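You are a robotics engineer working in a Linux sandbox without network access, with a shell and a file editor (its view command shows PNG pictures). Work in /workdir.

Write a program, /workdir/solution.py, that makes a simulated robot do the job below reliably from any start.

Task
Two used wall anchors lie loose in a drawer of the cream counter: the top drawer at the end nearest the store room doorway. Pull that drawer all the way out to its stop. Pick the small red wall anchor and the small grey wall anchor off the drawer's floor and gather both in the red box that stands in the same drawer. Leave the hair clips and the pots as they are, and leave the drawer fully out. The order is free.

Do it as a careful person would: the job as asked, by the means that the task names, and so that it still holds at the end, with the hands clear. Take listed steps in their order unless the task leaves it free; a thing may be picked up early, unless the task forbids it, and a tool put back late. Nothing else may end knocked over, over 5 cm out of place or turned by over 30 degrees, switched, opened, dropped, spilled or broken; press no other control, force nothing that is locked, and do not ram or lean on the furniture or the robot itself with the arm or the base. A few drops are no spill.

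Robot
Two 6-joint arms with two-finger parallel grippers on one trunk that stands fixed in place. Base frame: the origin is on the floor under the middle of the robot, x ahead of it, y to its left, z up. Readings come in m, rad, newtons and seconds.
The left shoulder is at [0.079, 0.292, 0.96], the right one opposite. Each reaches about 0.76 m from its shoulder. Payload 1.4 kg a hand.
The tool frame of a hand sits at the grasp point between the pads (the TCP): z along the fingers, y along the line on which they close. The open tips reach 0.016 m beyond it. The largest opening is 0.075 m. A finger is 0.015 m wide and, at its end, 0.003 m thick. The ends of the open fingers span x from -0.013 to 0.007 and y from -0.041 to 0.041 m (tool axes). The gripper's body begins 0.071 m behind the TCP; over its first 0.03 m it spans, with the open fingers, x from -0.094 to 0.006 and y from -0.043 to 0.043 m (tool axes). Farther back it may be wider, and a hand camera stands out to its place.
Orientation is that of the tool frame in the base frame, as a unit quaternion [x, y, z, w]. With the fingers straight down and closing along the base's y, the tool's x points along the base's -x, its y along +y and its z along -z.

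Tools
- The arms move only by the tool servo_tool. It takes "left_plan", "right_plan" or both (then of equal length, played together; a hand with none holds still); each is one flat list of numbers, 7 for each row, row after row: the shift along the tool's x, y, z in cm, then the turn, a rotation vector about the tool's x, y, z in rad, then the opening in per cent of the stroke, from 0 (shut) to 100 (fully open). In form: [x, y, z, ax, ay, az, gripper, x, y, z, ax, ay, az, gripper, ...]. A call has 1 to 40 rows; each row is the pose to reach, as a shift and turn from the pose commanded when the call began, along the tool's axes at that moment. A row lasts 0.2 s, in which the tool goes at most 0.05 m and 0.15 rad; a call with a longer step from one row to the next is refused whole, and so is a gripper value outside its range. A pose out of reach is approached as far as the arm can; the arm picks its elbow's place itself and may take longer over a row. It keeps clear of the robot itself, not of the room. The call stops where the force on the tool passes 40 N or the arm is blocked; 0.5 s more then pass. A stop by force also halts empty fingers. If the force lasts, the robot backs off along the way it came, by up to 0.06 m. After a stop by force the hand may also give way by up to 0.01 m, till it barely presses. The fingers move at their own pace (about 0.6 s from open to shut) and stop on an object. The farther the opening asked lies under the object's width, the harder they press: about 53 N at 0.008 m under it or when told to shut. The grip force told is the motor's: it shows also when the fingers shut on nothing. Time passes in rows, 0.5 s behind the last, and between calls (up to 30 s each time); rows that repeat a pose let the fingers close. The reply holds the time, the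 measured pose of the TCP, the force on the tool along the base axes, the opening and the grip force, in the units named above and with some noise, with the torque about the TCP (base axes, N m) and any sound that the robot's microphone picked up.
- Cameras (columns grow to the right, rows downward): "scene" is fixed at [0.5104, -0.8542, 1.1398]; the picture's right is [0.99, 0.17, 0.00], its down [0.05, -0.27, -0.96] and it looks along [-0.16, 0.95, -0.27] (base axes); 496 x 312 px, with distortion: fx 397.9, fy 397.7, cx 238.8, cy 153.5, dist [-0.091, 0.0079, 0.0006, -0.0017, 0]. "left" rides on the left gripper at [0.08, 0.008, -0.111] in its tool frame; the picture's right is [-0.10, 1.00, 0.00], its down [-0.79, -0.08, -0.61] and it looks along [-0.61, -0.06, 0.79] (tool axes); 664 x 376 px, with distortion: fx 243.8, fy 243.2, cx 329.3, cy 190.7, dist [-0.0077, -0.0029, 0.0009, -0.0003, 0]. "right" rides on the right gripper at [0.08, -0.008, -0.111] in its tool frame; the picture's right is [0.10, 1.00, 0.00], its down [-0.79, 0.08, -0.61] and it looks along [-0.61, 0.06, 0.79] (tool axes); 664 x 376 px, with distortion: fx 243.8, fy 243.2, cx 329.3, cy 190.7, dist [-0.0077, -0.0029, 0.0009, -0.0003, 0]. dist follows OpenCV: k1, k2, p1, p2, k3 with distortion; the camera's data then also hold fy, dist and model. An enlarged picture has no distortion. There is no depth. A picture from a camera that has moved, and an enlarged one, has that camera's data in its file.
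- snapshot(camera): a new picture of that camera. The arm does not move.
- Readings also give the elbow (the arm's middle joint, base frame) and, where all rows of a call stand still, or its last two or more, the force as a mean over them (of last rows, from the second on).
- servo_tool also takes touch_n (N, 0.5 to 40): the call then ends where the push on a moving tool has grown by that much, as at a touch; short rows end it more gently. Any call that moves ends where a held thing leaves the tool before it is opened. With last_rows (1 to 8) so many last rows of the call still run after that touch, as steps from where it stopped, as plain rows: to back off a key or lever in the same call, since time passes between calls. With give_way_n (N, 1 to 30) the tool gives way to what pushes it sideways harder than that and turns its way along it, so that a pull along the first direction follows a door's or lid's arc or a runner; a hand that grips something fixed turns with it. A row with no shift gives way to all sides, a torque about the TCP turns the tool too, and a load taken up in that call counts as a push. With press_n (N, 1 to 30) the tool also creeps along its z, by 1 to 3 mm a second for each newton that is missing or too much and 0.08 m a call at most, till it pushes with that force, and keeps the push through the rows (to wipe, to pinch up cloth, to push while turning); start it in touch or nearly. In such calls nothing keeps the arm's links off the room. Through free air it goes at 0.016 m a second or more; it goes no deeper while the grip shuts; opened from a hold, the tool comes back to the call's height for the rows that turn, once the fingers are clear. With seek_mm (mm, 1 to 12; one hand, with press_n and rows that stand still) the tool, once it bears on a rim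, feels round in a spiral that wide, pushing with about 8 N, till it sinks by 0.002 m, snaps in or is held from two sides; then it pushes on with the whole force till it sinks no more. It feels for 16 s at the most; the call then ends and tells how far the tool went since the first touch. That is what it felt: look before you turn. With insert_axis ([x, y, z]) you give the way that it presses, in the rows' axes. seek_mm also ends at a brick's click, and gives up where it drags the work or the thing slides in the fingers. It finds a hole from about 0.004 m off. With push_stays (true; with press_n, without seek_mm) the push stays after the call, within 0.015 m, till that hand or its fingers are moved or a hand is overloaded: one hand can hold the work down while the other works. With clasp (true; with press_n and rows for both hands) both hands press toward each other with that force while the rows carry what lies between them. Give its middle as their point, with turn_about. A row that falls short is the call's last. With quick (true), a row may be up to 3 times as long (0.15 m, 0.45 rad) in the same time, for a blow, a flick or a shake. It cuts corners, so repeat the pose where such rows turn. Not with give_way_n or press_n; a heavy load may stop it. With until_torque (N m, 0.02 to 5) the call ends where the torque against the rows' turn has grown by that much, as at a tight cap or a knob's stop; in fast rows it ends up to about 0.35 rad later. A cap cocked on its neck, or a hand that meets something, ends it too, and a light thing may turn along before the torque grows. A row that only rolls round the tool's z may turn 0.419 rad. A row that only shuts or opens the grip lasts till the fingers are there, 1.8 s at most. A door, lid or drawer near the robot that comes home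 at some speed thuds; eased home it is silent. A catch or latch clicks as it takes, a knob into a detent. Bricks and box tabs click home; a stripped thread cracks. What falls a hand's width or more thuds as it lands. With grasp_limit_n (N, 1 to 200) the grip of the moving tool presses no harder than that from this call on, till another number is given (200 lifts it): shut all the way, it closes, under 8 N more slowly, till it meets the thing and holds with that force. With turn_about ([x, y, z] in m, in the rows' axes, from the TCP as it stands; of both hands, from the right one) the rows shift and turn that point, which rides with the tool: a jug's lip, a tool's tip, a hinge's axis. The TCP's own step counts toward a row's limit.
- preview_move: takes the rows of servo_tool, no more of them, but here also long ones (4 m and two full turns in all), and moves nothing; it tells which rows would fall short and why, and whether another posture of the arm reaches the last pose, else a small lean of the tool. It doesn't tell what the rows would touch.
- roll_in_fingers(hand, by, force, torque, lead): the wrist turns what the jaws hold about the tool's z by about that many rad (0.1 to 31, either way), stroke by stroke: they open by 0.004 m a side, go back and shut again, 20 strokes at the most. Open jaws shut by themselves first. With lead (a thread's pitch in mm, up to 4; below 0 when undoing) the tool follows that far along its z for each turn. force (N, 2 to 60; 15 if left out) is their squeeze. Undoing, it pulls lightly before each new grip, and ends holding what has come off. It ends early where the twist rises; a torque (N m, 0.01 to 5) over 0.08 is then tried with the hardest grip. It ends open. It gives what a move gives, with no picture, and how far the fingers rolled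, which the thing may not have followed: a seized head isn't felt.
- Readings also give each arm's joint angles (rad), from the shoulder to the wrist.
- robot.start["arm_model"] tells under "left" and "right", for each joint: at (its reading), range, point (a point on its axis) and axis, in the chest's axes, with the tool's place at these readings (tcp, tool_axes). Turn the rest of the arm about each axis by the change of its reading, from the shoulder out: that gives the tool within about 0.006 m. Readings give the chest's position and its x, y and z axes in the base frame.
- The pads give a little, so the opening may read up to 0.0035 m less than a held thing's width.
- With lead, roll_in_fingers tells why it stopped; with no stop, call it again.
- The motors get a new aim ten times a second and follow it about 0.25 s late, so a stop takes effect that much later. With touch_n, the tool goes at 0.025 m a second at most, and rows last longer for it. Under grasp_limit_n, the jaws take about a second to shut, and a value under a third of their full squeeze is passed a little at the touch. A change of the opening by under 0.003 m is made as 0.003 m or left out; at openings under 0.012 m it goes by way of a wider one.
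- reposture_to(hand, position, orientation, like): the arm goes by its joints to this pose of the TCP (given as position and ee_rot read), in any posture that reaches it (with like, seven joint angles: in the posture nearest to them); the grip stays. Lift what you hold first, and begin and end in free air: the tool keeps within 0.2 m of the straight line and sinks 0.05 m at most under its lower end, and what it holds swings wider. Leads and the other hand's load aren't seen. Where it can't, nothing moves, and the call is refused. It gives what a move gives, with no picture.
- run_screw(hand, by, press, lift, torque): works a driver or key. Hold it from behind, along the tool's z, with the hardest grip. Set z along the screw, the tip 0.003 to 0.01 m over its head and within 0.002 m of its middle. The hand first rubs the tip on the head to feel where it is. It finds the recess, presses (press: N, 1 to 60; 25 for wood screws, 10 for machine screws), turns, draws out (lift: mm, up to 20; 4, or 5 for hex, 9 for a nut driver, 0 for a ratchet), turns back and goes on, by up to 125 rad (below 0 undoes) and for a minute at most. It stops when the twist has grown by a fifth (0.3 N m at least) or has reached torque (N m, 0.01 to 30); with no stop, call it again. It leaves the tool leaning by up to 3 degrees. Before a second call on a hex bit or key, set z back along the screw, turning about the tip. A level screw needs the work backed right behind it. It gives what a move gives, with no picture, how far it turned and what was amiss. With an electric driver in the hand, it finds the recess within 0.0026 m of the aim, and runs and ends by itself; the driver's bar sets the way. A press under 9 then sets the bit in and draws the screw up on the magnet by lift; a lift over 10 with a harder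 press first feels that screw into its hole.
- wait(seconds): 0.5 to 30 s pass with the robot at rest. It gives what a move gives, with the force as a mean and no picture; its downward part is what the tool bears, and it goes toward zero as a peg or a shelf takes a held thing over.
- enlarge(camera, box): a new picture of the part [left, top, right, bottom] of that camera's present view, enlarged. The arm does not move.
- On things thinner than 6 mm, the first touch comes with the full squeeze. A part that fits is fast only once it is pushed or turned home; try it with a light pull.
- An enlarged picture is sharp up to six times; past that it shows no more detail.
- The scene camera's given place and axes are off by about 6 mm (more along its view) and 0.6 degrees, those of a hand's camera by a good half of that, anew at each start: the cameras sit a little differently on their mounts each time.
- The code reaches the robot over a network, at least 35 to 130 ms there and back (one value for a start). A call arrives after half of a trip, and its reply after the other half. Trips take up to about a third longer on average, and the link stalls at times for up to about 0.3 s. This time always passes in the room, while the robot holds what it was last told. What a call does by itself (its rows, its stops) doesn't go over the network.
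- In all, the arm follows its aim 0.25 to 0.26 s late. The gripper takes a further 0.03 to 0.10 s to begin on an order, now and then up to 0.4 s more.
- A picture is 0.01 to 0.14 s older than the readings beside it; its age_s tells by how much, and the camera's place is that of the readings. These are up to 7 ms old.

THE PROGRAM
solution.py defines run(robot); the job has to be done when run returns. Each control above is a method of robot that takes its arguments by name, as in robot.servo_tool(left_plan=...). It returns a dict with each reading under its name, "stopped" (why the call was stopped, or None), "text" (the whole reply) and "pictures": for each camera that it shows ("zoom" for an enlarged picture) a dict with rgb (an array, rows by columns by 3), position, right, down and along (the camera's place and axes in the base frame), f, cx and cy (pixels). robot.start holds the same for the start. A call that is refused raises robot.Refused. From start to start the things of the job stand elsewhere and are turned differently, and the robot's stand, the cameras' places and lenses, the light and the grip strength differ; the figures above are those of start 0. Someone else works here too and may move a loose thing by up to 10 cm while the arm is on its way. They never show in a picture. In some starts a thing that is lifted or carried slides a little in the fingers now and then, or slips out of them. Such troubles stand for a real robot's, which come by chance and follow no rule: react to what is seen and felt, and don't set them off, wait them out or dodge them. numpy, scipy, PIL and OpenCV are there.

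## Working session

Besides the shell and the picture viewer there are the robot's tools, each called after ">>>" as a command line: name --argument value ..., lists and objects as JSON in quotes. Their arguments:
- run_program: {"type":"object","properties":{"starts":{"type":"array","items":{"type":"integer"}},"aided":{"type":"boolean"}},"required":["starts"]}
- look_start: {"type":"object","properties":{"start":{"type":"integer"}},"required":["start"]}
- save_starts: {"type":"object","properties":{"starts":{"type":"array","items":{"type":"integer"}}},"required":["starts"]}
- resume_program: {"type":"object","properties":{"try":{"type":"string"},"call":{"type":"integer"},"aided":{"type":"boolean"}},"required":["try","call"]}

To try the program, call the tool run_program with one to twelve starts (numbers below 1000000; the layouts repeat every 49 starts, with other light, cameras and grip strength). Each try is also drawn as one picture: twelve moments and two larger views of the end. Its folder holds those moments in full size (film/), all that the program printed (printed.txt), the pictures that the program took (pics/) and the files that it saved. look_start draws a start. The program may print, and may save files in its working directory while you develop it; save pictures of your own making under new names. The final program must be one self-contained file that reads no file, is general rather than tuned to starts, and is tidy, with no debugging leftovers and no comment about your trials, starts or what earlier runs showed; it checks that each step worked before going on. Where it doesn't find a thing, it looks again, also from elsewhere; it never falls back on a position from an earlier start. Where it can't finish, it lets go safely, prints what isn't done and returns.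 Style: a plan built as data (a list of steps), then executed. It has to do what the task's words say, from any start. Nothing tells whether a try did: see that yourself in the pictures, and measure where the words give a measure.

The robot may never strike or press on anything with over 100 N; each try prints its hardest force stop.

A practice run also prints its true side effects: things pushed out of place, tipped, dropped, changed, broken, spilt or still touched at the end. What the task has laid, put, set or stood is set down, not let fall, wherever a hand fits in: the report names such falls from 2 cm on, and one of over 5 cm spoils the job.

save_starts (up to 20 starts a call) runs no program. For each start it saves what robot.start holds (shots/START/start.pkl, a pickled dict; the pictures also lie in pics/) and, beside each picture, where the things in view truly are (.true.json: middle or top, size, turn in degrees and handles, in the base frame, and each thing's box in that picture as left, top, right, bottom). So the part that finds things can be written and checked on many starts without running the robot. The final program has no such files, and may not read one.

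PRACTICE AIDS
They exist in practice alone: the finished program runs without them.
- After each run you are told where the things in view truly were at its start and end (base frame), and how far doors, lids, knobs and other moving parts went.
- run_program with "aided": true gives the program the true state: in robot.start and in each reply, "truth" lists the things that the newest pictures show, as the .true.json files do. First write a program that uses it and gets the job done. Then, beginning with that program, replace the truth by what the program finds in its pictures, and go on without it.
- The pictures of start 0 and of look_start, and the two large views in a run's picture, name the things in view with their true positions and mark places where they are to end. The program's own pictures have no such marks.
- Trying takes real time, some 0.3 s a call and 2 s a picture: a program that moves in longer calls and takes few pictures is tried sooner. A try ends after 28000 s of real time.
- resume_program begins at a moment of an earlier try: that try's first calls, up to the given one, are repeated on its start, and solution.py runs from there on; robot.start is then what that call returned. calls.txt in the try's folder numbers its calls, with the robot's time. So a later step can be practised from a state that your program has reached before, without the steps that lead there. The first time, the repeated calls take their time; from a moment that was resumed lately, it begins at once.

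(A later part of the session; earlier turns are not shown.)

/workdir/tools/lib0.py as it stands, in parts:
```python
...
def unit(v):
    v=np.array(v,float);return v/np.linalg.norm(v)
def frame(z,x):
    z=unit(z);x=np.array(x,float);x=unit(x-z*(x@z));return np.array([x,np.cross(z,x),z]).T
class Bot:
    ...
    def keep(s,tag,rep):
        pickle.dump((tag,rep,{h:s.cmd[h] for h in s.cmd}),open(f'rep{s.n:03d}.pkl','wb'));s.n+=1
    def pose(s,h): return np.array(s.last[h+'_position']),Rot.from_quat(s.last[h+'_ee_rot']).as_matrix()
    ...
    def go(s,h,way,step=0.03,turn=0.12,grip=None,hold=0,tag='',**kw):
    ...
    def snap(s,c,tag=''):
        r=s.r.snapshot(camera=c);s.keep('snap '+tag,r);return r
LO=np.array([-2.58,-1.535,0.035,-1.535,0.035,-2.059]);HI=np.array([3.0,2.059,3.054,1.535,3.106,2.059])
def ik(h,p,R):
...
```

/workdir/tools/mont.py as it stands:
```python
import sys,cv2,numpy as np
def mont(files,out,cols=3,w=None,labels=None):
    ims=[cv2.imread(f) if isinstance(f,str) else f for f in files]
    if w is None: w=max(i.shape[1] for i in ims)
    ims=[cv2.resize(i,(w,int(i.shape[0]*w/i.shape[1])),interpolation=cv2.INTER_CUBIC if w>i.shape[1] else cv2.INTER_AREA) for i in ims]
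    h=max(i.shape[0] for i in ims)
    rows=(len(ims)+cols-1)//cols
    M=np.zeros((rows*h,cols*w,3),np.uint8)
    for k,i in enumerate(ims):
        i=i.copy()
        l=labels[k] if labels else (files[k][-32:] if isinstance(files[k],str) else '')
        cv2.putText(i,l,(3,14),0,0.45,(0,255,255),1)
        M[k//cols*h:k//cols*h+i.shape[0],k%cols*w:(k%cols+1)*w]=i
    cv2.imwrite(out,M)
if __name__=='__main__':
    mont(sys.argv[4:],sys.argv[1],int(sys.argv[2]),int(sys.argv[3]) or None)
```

```bash
cd /workdir; cat >> tools/lib0.py <<'E'
UP=np.array([0,0,1.])
def mg(h,p,R):
    q=ik(h,p,R)
    return -9 if q is None else min(np.minimum(q-LO,HI-q).min(),q[2]-0.24-0.15)
def rz(d): return Rot.from_euler('z',d,degrees=True).as_matrix()
def pitched(t,yaw=0):
    t=np.radians(t);return rz(yaw)@frame([np.sin(t),0,-np.cos(t)],[-1,0,0])
E
cat tools/lib0.py > solution.py; cat >> solution.py <<'E'
def run(robot):
    b=Bot(robot)
    T=[t for t in robot.start['truth'] if 'far right top drawer' in t['name']][0]
    H=np.array(T['handles'][0]);a=-unit(T['axis']);up=UP;l=np.cross(up,a)
    for h,s in [('left',1),('right',-1)]:
        b.go(h,[([0.33,0.17*s,1.0],pitched(25))],tag='look',step=0.04)
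    b.snap('left');b.snap('right')
    b.go('right',[([0.27,-0.36,1.02],pitched(10))],tag='park',step=0.04)
    sg=1 if a[1]>-0.3 else -1
    G=lambda t:frame(a*np.sin(np.radians(t))-up*np.cos(np.radians(t)),l*sg)
    t=45
    z=G(t)[:,2]
    b.go('left',[(H-0.14*z+0.1*up,G(t)),(H-0.12*z,G(t))],tag='pre12',grip=60)
    b.snap('left')
    b.go('left',[(H-0.04*z,G(t))],tag='pre4')
    b.snap('left')
    r=b.go('left',[(H,G(t))],tag='at',step=0.01,touch_n=15)
    b.snap('left')
    r=b.go('left',[(H,G(t))],tag='shut',grip=0)
    b.snap('left')
    d=min(0.33,(H[0]-0.27)/a[0])
    r=b.go('left',[(H-0.08*a,G(t)),(H-d*a,G(20))],tag='pull',step=0.015)
    p,R=b.pose('left')
    b.go('left',[(p,R)],tag='relax')
    b.go('left',[b.cmd['left']],grip=50,tag='open')
    d=(H-b.pose('left')[0])@a
    D=frame(-up+0.1*a,-a)
    b.go('left',[(b.cmd['left'][0]+0.14*up,None)],tag='up')
    b.go('left',[(H+(0.085-d)*a+0.14*up,D)],tag='over',grip=0)
    b.snap('left')
    b.go('left',[(H+(0.085-d)*a+0.05*up,frame(-up,-a))],tag='in',touch_n=15)
    b.snap('scene')
    for dd in np.arange(d+0.04,0.45,0.03):
        r=b.go('left',[(H+(0.06-dd)*a+0.05*up,None)],tag='hook %.3f'%dd,step=0.012)
        if r['stopped']: break
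    print(r['text'])
    b.snap('scene')
    b.go('left',[(H+(0.1-0.39)*a+0.05*up,None),(H+(0.1-0.39)*a+0.17*up,pitched(5,np.degrees(np.arctan2(a[1],a[0]))))],tag='back',grip=100)
    b.snap('left')
    for k,(dx,dy) in enumerate([(0.16,0.0),(0.26,0.0)]):
        p=H+(dx-0.39)*a+0.15*up+dy*l
        for t in range(0,40,5):
            R=pitched(t,np.degrees(np.arctan2(p[1]-0.3,p[0]-0.06))*0.5+0.5*np.degrees(np.arctan2(a[1],a[0])))
            if mg('left',p,R)>0.08: break
        b.go('left',[(p,R)],tag='view %d'%t,grip=100*k)
        b.snap('left')
    b.keep('zoom',robot.enlarge(camera='left',box=[166,0,498,188]))
E
```

```text
(no output)
```

>>> run_program --starts '[2,4,20,15]' --aided true

```text
start 2: the program ran to its end; ended at 41 s after 35 calls; force stops 0; side effects: none; picture: runs/006_start2/film.png
truly, at the start (base frame, m): grooming counter far right top drawer middle [0.759, 0.0, 0.729], slid to 0.0 (shut 0.0, open 0.39); hair brush middle [0.66, 0.212, 0.895], turned -88.0 degrees; electric toothbrush middle [0.74, -0.1, 0.988], turned -90.0 degrees
truly, at the end (base frame, m): grooming counter far right top drawer middle [0.369, 0.0, 0.729], slid to 0.39 (shut 0.0, open 0.39); wall anchor middle [0.432, -0.109, 0.7], turned -90.0 degrees; spent battery box middle [0.281, -0.143, 0.719], turned -37.0 degrees; wall anchor middle [0.427, -0.182, 0.7], turned 149.0 degrees; hair clip middle [0.425, 0.017, 0.699], turned -90.0 degrees; hair clip middle [0.393, 0.015, 0.699], turned -85.0 degrees; hair clip middle [0.366, 0.017, 0.699], turned -91.0 degrees; hair clip middle [0.425, 0.092, 0.699], turned -88.0 degrees; hair clip middle [0.394, 0.094, 0.699], turned -92.0 degrees; hair clip middle [0.335, 0.016, 0.699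], turned -92.0 degrees; hair wax pot middle [0.559, -0.01, 0.716], turned 180.0 degrees; hair clip middle [0.365, 0.092, 0.699], turned -91.0 degrees; hair clip middle [0.305, 0.016, 0.699], turned -92.0 degrees; hair clip middle [0.335, 0.092, 0.699], turned -90.0 degrees; hair clip middle [0.305, 0.093, 0.699], turned -91.0 degrees; hair wax pot middle [0.559, -0.11, 0.716], turned 180.0 degrees
truly, parts that move: grooming counter far right top drawer slides from 0 (shut) to 390 (open) mm: 0 at the start, 0 to 390 on the way, 390 at the end; pink toothbrush button slides from 0 (shut) to 3 (open) mm: -0 at the start, -0 to -0 on the way, -0 at the end; grooming counter far right second drawer slides from 0 (shut) to 390 (open) mm: 0 at the start, 0 to 0 on the way, 0 at the end
 0.0, 1.541, 0.869, 1.6, 0.792] None [] 4.4s
23 hook 0.329 left t 31.9 cmd [0.2757 0.     0.821 ] err mm [15.6 -0.5 -3.4] deg [-0.3 -2.7  0.5] F [4.9, -2.1, -1.6] w 0.0 42.9 q [0.841, 0.623, 0.0, 1.66, 0.822, 1.602, 0.848] None [] 3.4s
24 hook 0.359 left t 33.0 cmd [0.2457 0.     0.821 ] err mm [15.3 -1.2 -3.2] deg [-0.6 -2.7  0.5] F [8.3, -4.0, -1.6] w 0.0 43.2 q [0.901, 0.557, 0.0, 1.768, 0.78, 1.602, 0.909] None [] 3.5s
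25 hook 0.389 left t 34.2 cmd [0.2157 0.     0.821 ] err mm [14.5 -2.  -2.9] deg [-0.3 -2.5  0.5] F [6.6, -3.6, -0.8] w 0.0 43.3 q [0.969, 0.503, 0.0, 1.855, 0.754, 1.604, 0.977] None [] 3.5s
26 hook 0.419 left t 35.4 cmd [0.1857 0.     0.821 ] err mm [21.6 -3.5 -2. ] deg [-0.9 -3.8  0.8] F [8.8, -2.7, -1.3] w 0.0 43.3 q [1.03, 0.449, 0.0, 1.932, 0.714, 1.62, 1.042] None [] 3.5s
27 hook 0.449 left t 36.3 cmd [0.1557 0.     0.821 ] err mm [52.2 -4.9 -0.8] deg [-1.  -6.7  1.1] F [11.1, -1.0, 1.0] w 0.0 43.3 q [1.051, 0.426, 0.0, 1.955, 0.688, 1.663, 1.066] None [] 3.4s
clock: 36.3
left_position: [0.2079, -0.0049, 0.8202]
left_ee_rot: [-0.01, 0.998, -0.009, 0.058]
left_ft_force: [11.1, -1.0, 1.0]
left_wrist_torque: [-0.24, 0.4, -0.16]
left_grip_width: 0.0
left_grasp_force: 43.3
left_joint angles: [1.051, 0.426, 0.0, 1.955, 0.688, 1.663, 1.066]
left_elbow: [0.124, 0.188, 1.1998]
left hand out of reach, approached as far as the arm can: row 2 (row 2: the arm would meet the robot's body; short by 0.006 m and 0.0 rad)
right_position: [0.2702, -0.3596, 1.0202]
right_ee_rot: [0.003, 0.996, -0.001, 0.09]
right_ft_force: [-1.5, 1.1, -1.0]
right_wrist_torque: [-0.03, 0.01, -0.03]
right_grip_width: 0.075
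right_grasp_force: 0.2
right_joint angles: [-0.258, -0.188, 0.0, 1.819, 1.337, 1.529, -0.25]
right_elbow: [0.0311, -0.2919, 1.2189]
left joints allow a turn about the tool's z of: [0.0, 0.0]
chest position: [0.0002, 0.0001, 0.9598]
chest axes: [[1.0, 0.0, -0.0002], [0.0, 1.0, -0.0001], [0.0002, 0.0001, 1.0]]
29 back left t 38.5 cmd [0.255 0.    0.941] err mm [16.2  1.1 -5.9] deg [0.5 0.8 0. ] F [3.2, -4.7, -1.1] w 0.075 0.1 q [0.89, 0.438, 0.0, 1.457, 1.208, 1.634, 0.89] None [] 4.3s
31 view 0 left t 39.9 cmd [0.315 0.    0.921] err mm [15.  -1.   2.2] deg [-0.2 -0.5 -0.1] F [-7.6, 7.8, -2.5] w 0.0 41.4 q [0.803, 0.703, 0.0, 1.098, 1.332, 1.574, 0.368] None [] 2.3s
33 view 10 left t 41.4 cmd [0.415 0.    0.921] err mm [14.5 -1.5  1.9] deg [-0.5 -0.2  0.2] F [-10.4, 6.8, -3.1] w 0.0747 0.0 q [0.674, 0.911, 0.0, 0.719, 1.34, 1.621, 0.321] None [] 2.3s

start 4: the program ran to its end; ended at 42 s after 33 calls; force stops 0; side effects: countera is still touched; countera was not taken as far as it goes; picture: runs/006_start4/film.png
truly, at the start (base frame, m): grooming counter far right top drawer middle [0.678, 0.325, 0.729], slid to 0.0 (shut 0.0, open 0.39); hair brush middle [0.457, 0.405, 0.895], turned -43.0 degrees; hair roller middle [0.092, 0.757, 0.912], turned -135.0 degrees; hair dryer middle [0.565, 0.618, 0.918], turned -45.0 degrees; hair roller middle [0.035, 0.813, 0.912], turned -135.0 degrees; heated roller set middle [0.191, 0.884, 0.912], turned -45.0 degrees; roller set lid middle [0.204, 0.897, 0.974], turned to -0.0 degrees (shut 0.0, open 105.0)
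truly, at the end (base frame, m): grooming counter far right top drawer middle [0.463, 0.109, 0.729], slid to 0.3047 (shut 0.0, open 0.39); wall anchor middle [0.515, 0.089, 0.7], turned -67.0 degrees; spent battery box middle [0.473, -0.011, 0.719], turned 120.0 degrees; wall anchor middle [0.639, 0.129, 0.7], turned -45.0 degrees; hair clip middle [0.417, 0.106, 0.699], turned -47.0 degrees; hair clip middle [0.439, 0.128, 0.699], turned -46.0 degrees; hair clip middle [0.396, 0.084, 0.699], turned -47.0 degrees; hair clip middle [0.458, 0.147, 0.699], turned -40.0 degrees; hair clip middle [0.374, 0.064, 0.699], turned -50.0 degrees; hair clip middle [0.48, 0.17, 0.699], turned -45.0 degrees; hair clip middle [0.353, 0.043, 0.699], turned -42.0 degrees; hair clip middle [0.363, 0.16, 0.699], turned -45.0 degrees; hair clip middle [0.384, 0.181, 0.699], turned -46.0 degrees; hair clip middle [0.341, 0.14, 0.699], turned -46.0 degrees; hair clip middle [0.404, 0.203, 0.699], turned -47.0 degrees; hair clip middle [0.427, 0.224, 0.699], turned -43.0 degrees
truly, parts that move: grooming counter far right top drawer slides from 0 (shut) to 390 (open) mm: 0 at the start, 0 to 304.9 on the way, 304.7 at the end; roller set lid turns from 0 (shut) to 105 (open) degrees: -0 at the start, -0 to -0 on the way, -0 at the end; pink toothbrush button slides from 0 (shut) to 3 (open) mm: -0 at the start, -0 to -0 on the way, -0 at the end; blue toothbrush button slides from 0 (shut) to 3 (open) mm: -0 at the start, -0 to -0 on the way, -0 at the end; grooming counter far right second drawer slides from 0 (shut) to 390 (open) mm: 0 at the start, 0 to 0 on the way, 0 at the end
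5.5, 1.3] w 0.0 41.3 q [0.682, 0.614, 0.0, 1.344, 1.182, 1.677, 1.452] None [] 5.5s
20 in left t 30.1 cmd [0.3687 0.0147 0.821 ] err mm [ 1.6959 -0.3041 -5.8   ] deg [-0.2 -1.1 -0.1] F [1.0, -2.3, 1.3] w 0.0 40.9 q [0.644, 0.71, 0.0, 1.527, 0.887, 1.578, 1.426] None [] 7.3s
22 hook 0.349 left t 32.0 cmd [ 0.3227 -0.0313  0.821 ] err mm [28.9579 26.2579 -9.    ] deg [ 3.9 -4.7  2. ] F [7.3, 5.7, 2.5] w 0.0 41.2 q [0.745, 0.698, 0.0, 1.546, 0.883, 1.677, 1.564] None [] 4.6s
23 hook 0.379 left t 33.2 cmd [ 0.3015 -0.0525  0.821 ] err mm [48.2711 44.8711 -8.5   ] deg [ 6.  -6.6  4.7] F [12.5, 10.5, 3.3] w 0.0 40.7 q [0.773, 0.695, 0.0, 1.545, 0.899, 1.728, 1.642] None [] 3.7s
24 hook 0.409 left t 34.4 cmd [ 0.2803 -0.0737  0.821 ] err mm [70.2843 66.6843 -7.5   ] deg [  9.9 -10.6   5.5] F [13.6, 19.8, 3.3] w 0.0 40.7 q [0.812, 0.696, 0.0, 1.536, 0.92, 1.824, 1.693] None [] 3.6s
25 hook 0.439 left t 35.6 cmd [ 0.2591 -0.0949  0.821 ] err mm [91.8975 88.5975 -6.6   ] deg [ 14.  -14.3   5.8] F [17.7, 25.7, 5.1] w 0.0 40.8 q [0.848, 0.712, 0.0, 1.506, 0.96, 1.916, 1.744] None [] 3.6s
clock: 35.6
left_position: [0.351, -0.0063, 0.8144]
left_ee_rot: [-0.423, 0.889, 0.065, 0.161]
left_ft_force: [17.7, 25.7, 5.1]
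left_wrist_torque: [-0.96, 1.03, -0.35]
left_grip_width: 0.0
left_grasp_force: 40.8
left_joint angles: [0.848, 0.712, 0.0, 1.506, 0.96, 1.916, 1.744]
left_elbow: [0.1869, 0.1561, 1.1599]
right_position: [0.2702, -0.3612, 1.02]
right_ee_rot: [0.002, 0.996, -0.004, 0.09]
right_ft_force: [-0.6, 1.3, -1.8]
right_wrist_torque: [-0.06, -0.03, -0.05]
right_grip_width: 0.0749
right_grasp_force: 0.1
right_joint angles: [-0.264, -0.188, 0.0, 1.82, 1.333, 1.531, -0.255]
right_elbow: [0.0311, -0.292, 1.2189]
left joints allow a turn about the tool's z of: [4.014, -0.175]
chest position: [-0.0001, 0.0001, 0.9599]
chest axes: [[1.0, 0.0, 0.0002], [0.0, 1.0, -0.0002], [-0.0002, 0.0002, 1.0]]
27 back left t 37.7 cmd [ 0.3219 -0.0321  0.941 ] err mm [  0.961   4.061 -15.7  ] deg [ 0.4 -0.6  0.7] F [-2.2, 2.5, -2.0] w 0.0749 0.1 q [0.831, 0.586, 0.0, 1.267, 1.292, 1.67, 1.628] None [] 6.6s
29 view 0 left t 39.9 cmd [0.3644 0.0104 0.921 ] err mm [-0.8654  1.6346 -8.3   ] deg [-0.3 -1.1 -0.3] F [-5.8, 3.5, -1.3] w 0.0 38.5 q [0.695, 0.723, 0.0, 1.105, 1.297, 1.58, 0.703] None [] 5.7s
31 view 0 left t 41.4 cmd [0.4351 0.0811 0.921 ] err mm [ 0.3239  2.0239 -8.2   ] deg [-0.4 -0.7 -0. ] F [-8.0, 4.0, -1.3] w 0.0749 0.0 q [0.468, 0.824, 0.0, 0.93, 1.372, 1.571, 0.595] None [] 3.9s

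start 20: the program ran to its end; ended at 39 s after 33 calls; force stops 0; side effects: countera was not taken as far as it goes; picture: runs/006_start20/film.png
truly, at the start (base frame, m): grooming counter far right top drawer middle [0.678, -0.042, 0.729], slid to 0.0 (shut 0.0, open 0.39); pink toothbrush button middle [0.584, -0.089, 0.975], slid to -0.0 (shut 0.0, open 0.003); electric toothbrush middle [0.594, -0.099, 0.988], turned -135.0 degrees
truly, at the end (base frame, m): grooming counter far right top drawer middle [0.463, 0.174, 0.729], slid to 0.3047 (shut 0.0, open 0.39); wall anchor middle [0.405, 0.074, 0.7], turned -89.0 degrees; spent battery box middle [0.31, 0.136, 0.719], turned 21.0 degrees; wall anchor middle [0.434, -0.055, 0.7], turned 25.0 degrees; hair clip middle [0.447, 0.207, 0.699], turned -137.0 degrees; hair clip middle [0.426, 0.228, 0.699], turned -137.0 degrees; hair clip middle [0.469, 0.185, 0.699], turned -136.0 degrees; hair clip middle [0.405, 0.249, 0.699], turned -140.0 degrees; hair clip middle [0.488, 0.165, 0.699], turned -130.0 degrees; hair clip middle [0.384, 0.27, 0.699], turned -132.0 degrees; hair clip middle [0.501, 0.261, 0.699], turned -135.0 degrees; hair clip middle [0.481, 0.282, 0.699], turned -136.0 degrees; hair clip middle [0.512, 0.144, 0.699], turned -135.0 degrees; hair clip middle [0.522, 0.239, 0.699], turned -136.0 degrees; hair clip middle [0.46, 0.303, 0.699], turned -136.0 degrees; hair clip middle [0.544, 0.22, 0.699], turned -137.0 degrees
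truly, parts that move: grooming counter far right top drawer slides from 0 (shut) to 390 (open) mm: 0 at the start, 0 to 305 on the way, 304.7 at the end; pink toothbrush button slides from 0 (shut) to 3 (open) mm: -0 at the start, -0 to -0 on the way, -0 at the end; blue toothbrush button slides from 0 (shut) to 3 (open) mm: -0 at the start, -0 to -0 on the way, -0 at the end; grooming counter far right second drawer slides from 0 (shut) to 390 (open) mm: 0 at the start, 0 to 0 on the way, 0 at the end
.0 42.5 q [0.154, 0.232, 0.0, 1.826, 1.0, 1.51, -0.618] None [] 9.6s
20 in left t 29.2 cmd [0.3699 0.2671 0.821 ] err mm [1.7959 1.0041 4.2   ] deg [-0.4 -0.7 -0.3] F [-0.1, 0.9, 2.4] w 0.0 42.5 q [0.18, 0.435, 0.0, 1.934, 0.759, 1.566, -0.609] None [] 9.4s
22 hook 0.347 left t 31.1 cmd [0.3239 0.3131 0.821 ] err mm [ 28.7579 -31.5579  -1.3   ] deg [-6.7 -5.8 -0.3] F [7.4, -10.4, -2.6] w 0.0 42.1 q [0.098, 0.293, 0.0, 2.149, 0.59, 1.464, -0.688] None [] 4.6s
23 hook 0.377 left t 32.2 cmd [0.3027 0.3343 0.821 ] err mm [ 53.9711 -50.0711   3.3   ] deg [-11.3 -11.3  -1.6] F [9.7, -16.9, -3.2] w 0.0 42.3 q [0.047, 0.213, 0.0, 2.229, 0.494, 1.382, -0.749] None [] 3.5s
24 hook 0.407 left t 33.4 cmd [0.2815 0.3555 0.821 ] err mm [ 78.1843 -65.3843  11.1   ] deg [-15.3 -16.3  -3.7] F [12.1, -22.5, 0.3] w 0.0 42.5 q [-0.016, 0.141, 0.0, 2.295, 0.428, 1.292, -0.829] None [] 3.7s
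25 hook 0.437 left t 34.6 cmd [0.2603 0.3767 0.821 ] err mm [100.3975 -81.9975  15.7   ] deg [-19.9 -21.3  -7.3] F [20.2, -29.0, -3.6] w 0.0 42.1 q [-0.084, 0.084, 0.0, 2.363, 0.361, 1.182, -0.934] None [] 3.8s
clock: 34.6
left_position: [0.3607, 0.2947, 0.8367]
left_ee_rot: [0.428, 0.868, -0.088, 0.235]
left_ft_force: [20.2, -29.0, -3.6]
left_wrist_torque: [0.49, 0.3, 0.42]
left_grip_width: 0.0
left_grasp_force: 42.1
left_joint angles: [-0.084, 0.084, 0.0, 2.363, 0.361, 1.182, -0.934]
left_elbow: [0.1021, 0.3032, 1.2231]
right_position: [0.2689, -0.3604, 1.0204]
right_ee_rot: [0.0, 0.996, -0.002, 0.088]
right_ft_force: [-0.8, 1.7, -2.5]
right_wrist_torque: [-0.02, 0.0, -0.06]
right_grip_width: 0.0752
right_grasp_force: 0.1
right_joint angles: [-0.26, -0.19, 0.0, 1.82, 1.34, 1.531, -0.257]
right_elbow: [0.0311, -0.2918, 1.219]
left joints allow a turn about the tool's z of: [1.047, -3.316]
chest position: [-0.0001, -0.0002, 0.9599]
chest axes: [[1.0, 0.0, 0.0002], [0.0, 1.0, 0.0003], [-0.0002, -0.0003, 1.0]]
27 back left t 36.6 cmd [0.3219 0.3151 0.941 ] err mm [-1.239 -1.261 -3.9  ] deg [-0.3  0.7  0.2] F [-0.5, -1.4, -2.4] w 0.0752 0.0 q [0.023, 0.042, 0.0, 1.941, 1.105, 1.506, -0.759] None [] 5.8s
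29 view 0 left t 37.9 cmd [0.3644 0.2726 0.921 ] err mm [-1.6654  0.6654  1.    ] deg [-0.4 -0.3 -0.1] F [-3.0, 1.3, -1.4] w 0.0 37.7 q [0.129, 0.295, 0.0, 1.714, 1.127, 1.564, -0.312] None [] 3.0s
31 view 0 left t 39.3 cmd [0.4351 0.2019 0.921 ] err mm [-1.3761  0.3761  1.    ] deg [-0.3 -0.4 -0.2] F [-9.0, 3.8, -2.4] w 0.0748 0.0 q [0.281, 0.628, 0.0, 1.227, 1.279, 1.567, -0.243] None [] 3.2s

start 15: the program ran to its end; ended at 41 s after 33 calls; force stops 0; side effects: none; picture: runs/006_start15/film.png
truly, at the start (base frame, m): grooming counter far right top drawer middle [0.859, 0.0, 0.729], slid to 0.0 (shut 0.0, open 0.39)
truly, at the end (base frame, m): grooming counter far right top drawer middle [0.469, 0.0, 0.729], slid to 0.39 (shut 0.0, open 0.39); wall anchor middle [0.532, -0.128, 0.7], turned -68.0 degrees; spent battery box middle [0.391, -0.126, 0.719], turned -160.0 degrees; wall anchor middle [0.582, -0.19, 0.7], turned -75.0 degrees; hair clip middle [0.525, -0.008, 0.699], turned -90.0 degrees; hair clip middle [0.493, -0.01, 0.699], turned -85.0 degrees; hair clip middle [0.466, -0.008, 0.699], turned -91.0 degrees; hair clip middle [0.525, 0.067, 0.699], turned -89.0 degrees; hair clip middle [0.494, 0.069, 0.699], turned -92.0 degrees; hair clip middle [0.435, -0.009, 0.699], turned -92.0 degrees; hair clip middle [0.465, 0.067, 0.699], turned -91.0 degrees; hair clip middle [0.435, 0.068, 0.699], turned -90.0 degrees; hair clip middle [0.405, -0.009, 0.699], turned -92.0 degrees; hair clip middle [0.405, 0.068, 0.699], turned -91.0 degrees; hair wax pot middle [0.66, -0.01, 0.716], turned -180.0 degrees; hair wax pot middle [0.66, -0.11, 0.716], turned -180.0 degrees
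truly, parts that move: grooming counter far right top drawer slides from 0 (shut) to 390 (open) mm: 0 at the start, 0 to 390 on the way, 390 at the end; grooming counter far right second drawer slides from 0 (shut) to 390 (open) mm: 0 at the start, 0 to 0 on the way, 0 at the end; pink toothbrush button slides from 0 (shut) to 3 (open) mm: -0 at the start, -0 to -0 on the way, -0 at the end
2.6s
18 over left t 26.0 cmd [0.4162 0.     0.911 ] err mm [0.4 0.5 3.4] deg [ 0.1 -0.8 -0.3] F [-6.0, 5.4, -2.5] w 0.0 45.3 q [0.667, 0.915, 0.0, 0.749, 1.389, 1.642, 0.658] None [] 5.4s
20 in left t 30.2 cmd [0.4162 0.     0.821 ] err mm [ 0.9 -1.5  6.3] deg [ 0.1 -1.   0.3] F [-4.6, 2.8, 0.6] w 0.0 45.6 q [0.648, 1.04, 0.0, 0.871, 1.218, 1.581, 0.653] None [] 6.9s
22 hook 0.354 left t 32.1 cmd [0.3512 0.     0.821 ] err mm [18.6  2.6 -6.1] deg [ 0.3 -3.7  0.6] F [7.4, -3.6, -0.9] w 0.0 45.3 q [0.716, 0.822, 0.0, 1.321, 0.955, 1.616, 0.724] None [] 4.3s
23 hook 0.384 left t 33.2 cmd [0.3212 0.     0.821 ] err mm [16.2  1.2 -5.2] deg [ 0.2 -2.9  0.3] F [8.7, -5.7, -1.0] w 0.0 45.1 q [0.763, 0.74, 0.0, 1.466, 0.902, 1.607, 0.766] None [] 3.5s
24 hook 0.414 left t 34.4 cmd [0.2912 0.     0.821 ] err mm [21.   0.5 -5.1] deg [-0.3 -3.6  0.3] F [8.2, -2.2, -1.3] w 0.0 44.6 q [0.806, 0.663, 0.0, 1.597, 0.834, 1.611, 0.81] None [] 3.6s
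25 hook 0.444 left t 35.6 cmd [0.2612 0.     0.821 ] err mm [53.2 -1.7 -2.8] deg [-1.6 -9.6  1.5] F [10.6, 2.7, -0.1] w 0.0 44.6 q [0.833, 0.592, 0.0, 1.698, 0.719, 1.679, 0.852] None [] 3.3s
clock: 35.6
left_position: [0.3144, -0.0017, 0.8182]
left_ee_rot: [-0.013, 0.996, -0.014, 0.084]
left_ft_force: [10.6, 2.7, -0.1]
left_wrist_torque: [-0.27, 0.56, -0.23]
left_grip_width: 0.0
left_grasp_force: 44.6
left_joint angles: [0.833, 0.592, 0.0, 1.698, 0.719, 1.679, 0.852]
left_elbow: [0.173, 0.1763, 1.179]
right_position: [0.2705, -0.3604, 1.0199]
right_ee_rot: [0.003, 0.996, -0.002, 0.087]
right_ft_force: [-1.1, 0.2, -1.1]
right_wrist_torque: [-0.02, 0.0, -0.06]
right_grip_width: 0.075
right_grasp_force: 0.1
right_joint angles: [-0.26, -0.182, 0.0, 1.817, 1.339, 1.531, -0.251]
right_elbow: [0.0331, -0.2929, 1.2199]
left joints allow a turn about the tool's z of: [3.142, -1.047]
chest position: [0.0003, -0.0, 0.96]
chest axes: [[1.0, 0.0, -0.0003], [0.0, 1.0, -0.0001], [0.0003, 0.0001, 1.0]]
27 back left t 37.8 cmd [0.355 0.    0.941] err mm [-0.2  2.  -7.2] deg [ 0.3  1.  -0.1] F [-3.3, 3.6, -3.6] w 0.0748 0.0 q [0.74, 0.688, 0.0, 1.072, 1.333, 1.621, 0.738] None [] 4.4s
29 view 10 left t 39.2 cmd [0.415 0.    0.921] err mm [-2.8  0.   3.8] deg [-0.3 -0.1  0.4] F [-9.9, 7.3, -2.9] w 0.0 45.1 q [0.695, 0.817, 0.0, 0.88, 1.276, 1.628, 0.344] None [] 2.6s
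31 view 25 left t 40.7 cmd [0.515 0.    0.921] err mm [-2.9  0.2  3.9] deg [-0.1  0.4 -0.1] F [-5.0, 3.1, 0.1] w 0.075 0.1 q [0.6, 0.969, 0.0, 0.634, 1.126, 1.693, 0.283] None [] 2.3s
```

```bash
cd /workdir; ls runs/006_start4/pics runs/006_start20/pics | grep png | tr '\n' ' '; python3 tools/mont.py view/a.png 2 900 runs/006_start4/film/09* runs/006_start20/film/09* $(ls runs/006_start4/pics/*left.png | tail -4| head -2) $(ls runs/006_start20/pics/*left.png | tail -4 | head -2)
```

```text
000_left.png 000_right.png 000_scene.png 003_left.png 004_right.png 008_left.png 010_left.png 013_left.png 015_left.png 023_left.png 025_scene.png 031_scene.png 033_left.png 035_left.png 037_left.png 038_zoom.png 000_left.png 000_right.png 000_scene.png 003_left.png 004_right.png 008_left.png 010_left.png 013_left.png 015_left.png 023_left.png 025_scene.png 031_scene.png 033_left.png 035_left.png 038_left.png 039_zoom.png 
```

View /workdir/view/a.png

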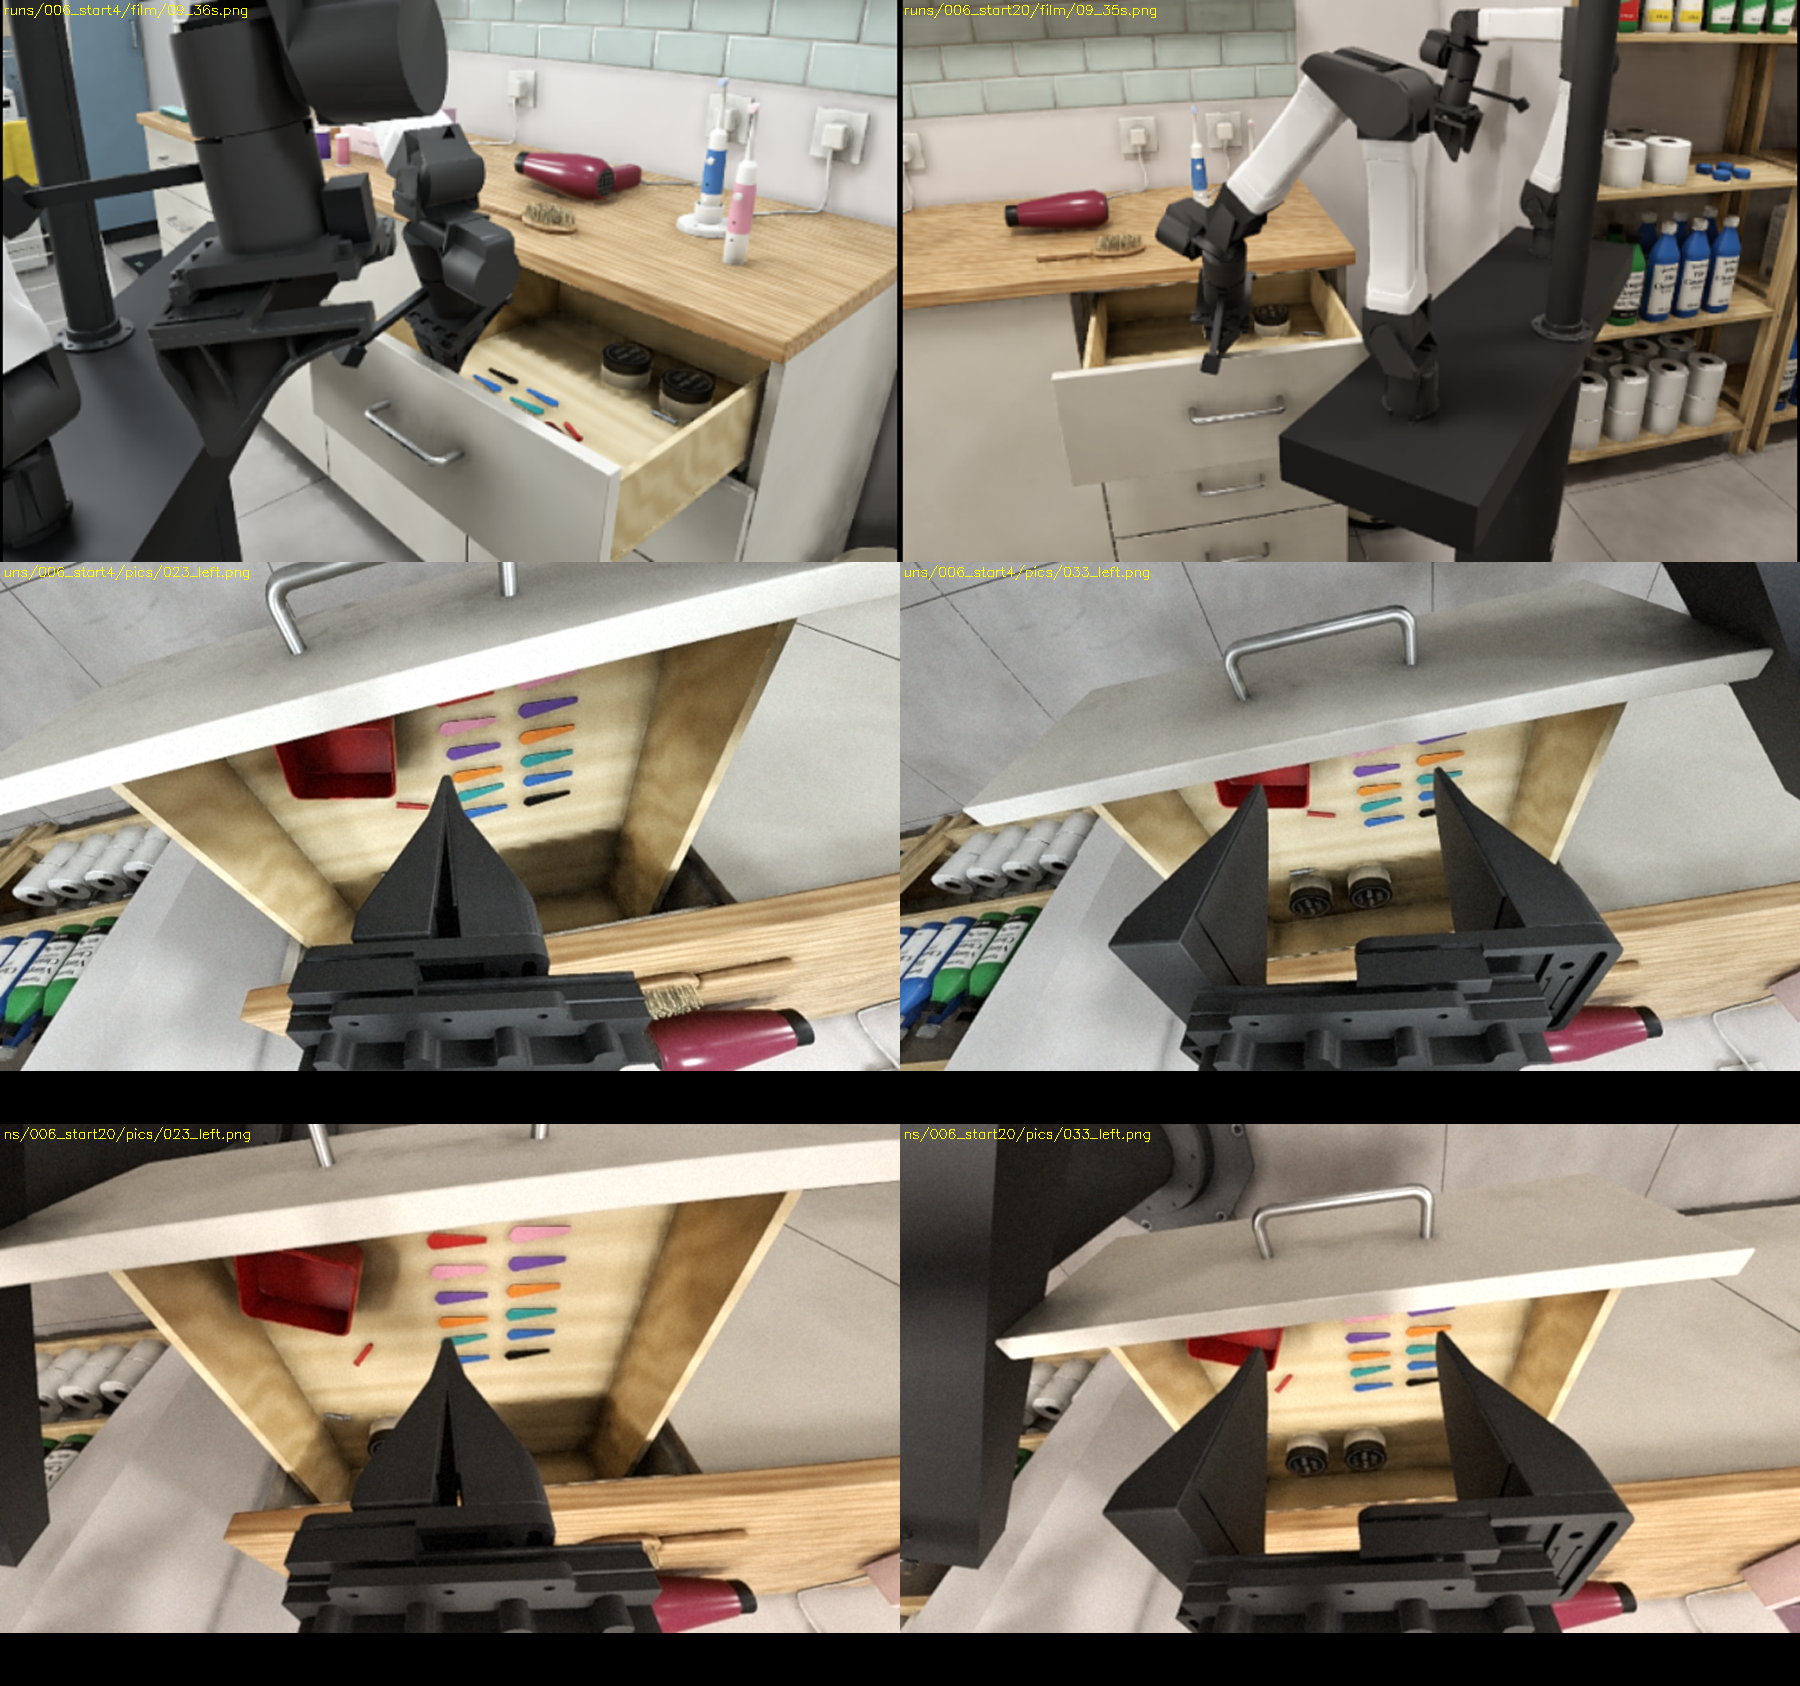

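```bash
cd /workdir; f=""; for s in 2 4 20 15; do f="$f runs/006_start$s/pics/003_left.png runs/006_start$s/pics/004_right.png $(ls runs/006_start$s/pics/*left.png | sed -n 3p)"; done; python3 tools/mont.py view/a.png 3 0 $f;  f=""; for s in 2 15; do f="$f $(ls runs/006_start$s/pics/*left.png | sed -n 4,6p)  $(ls runs/006_start$s/pics/*left.png | tail -2) $(ls runs/006_start$s/pics/*zoom.png)"; done; python3 tools/mont.py view/b.png 3 664 $f; cat runs/006_start2/pics/*zoom.json; file runs/006_start2/pics/*zoom.png
```

```text
{"position": [0.3386, 0.041, 1.0191], "right": [0.431, 0.9022, 0.0126], "down": [0.5989, -0.2964, 0.744], "along": [0.675, -0.3131, -0.6681], "f": 479.7, "cx": 326.2, "cy": 382.0, "age_s": 0.092}bash: file: command not found
```

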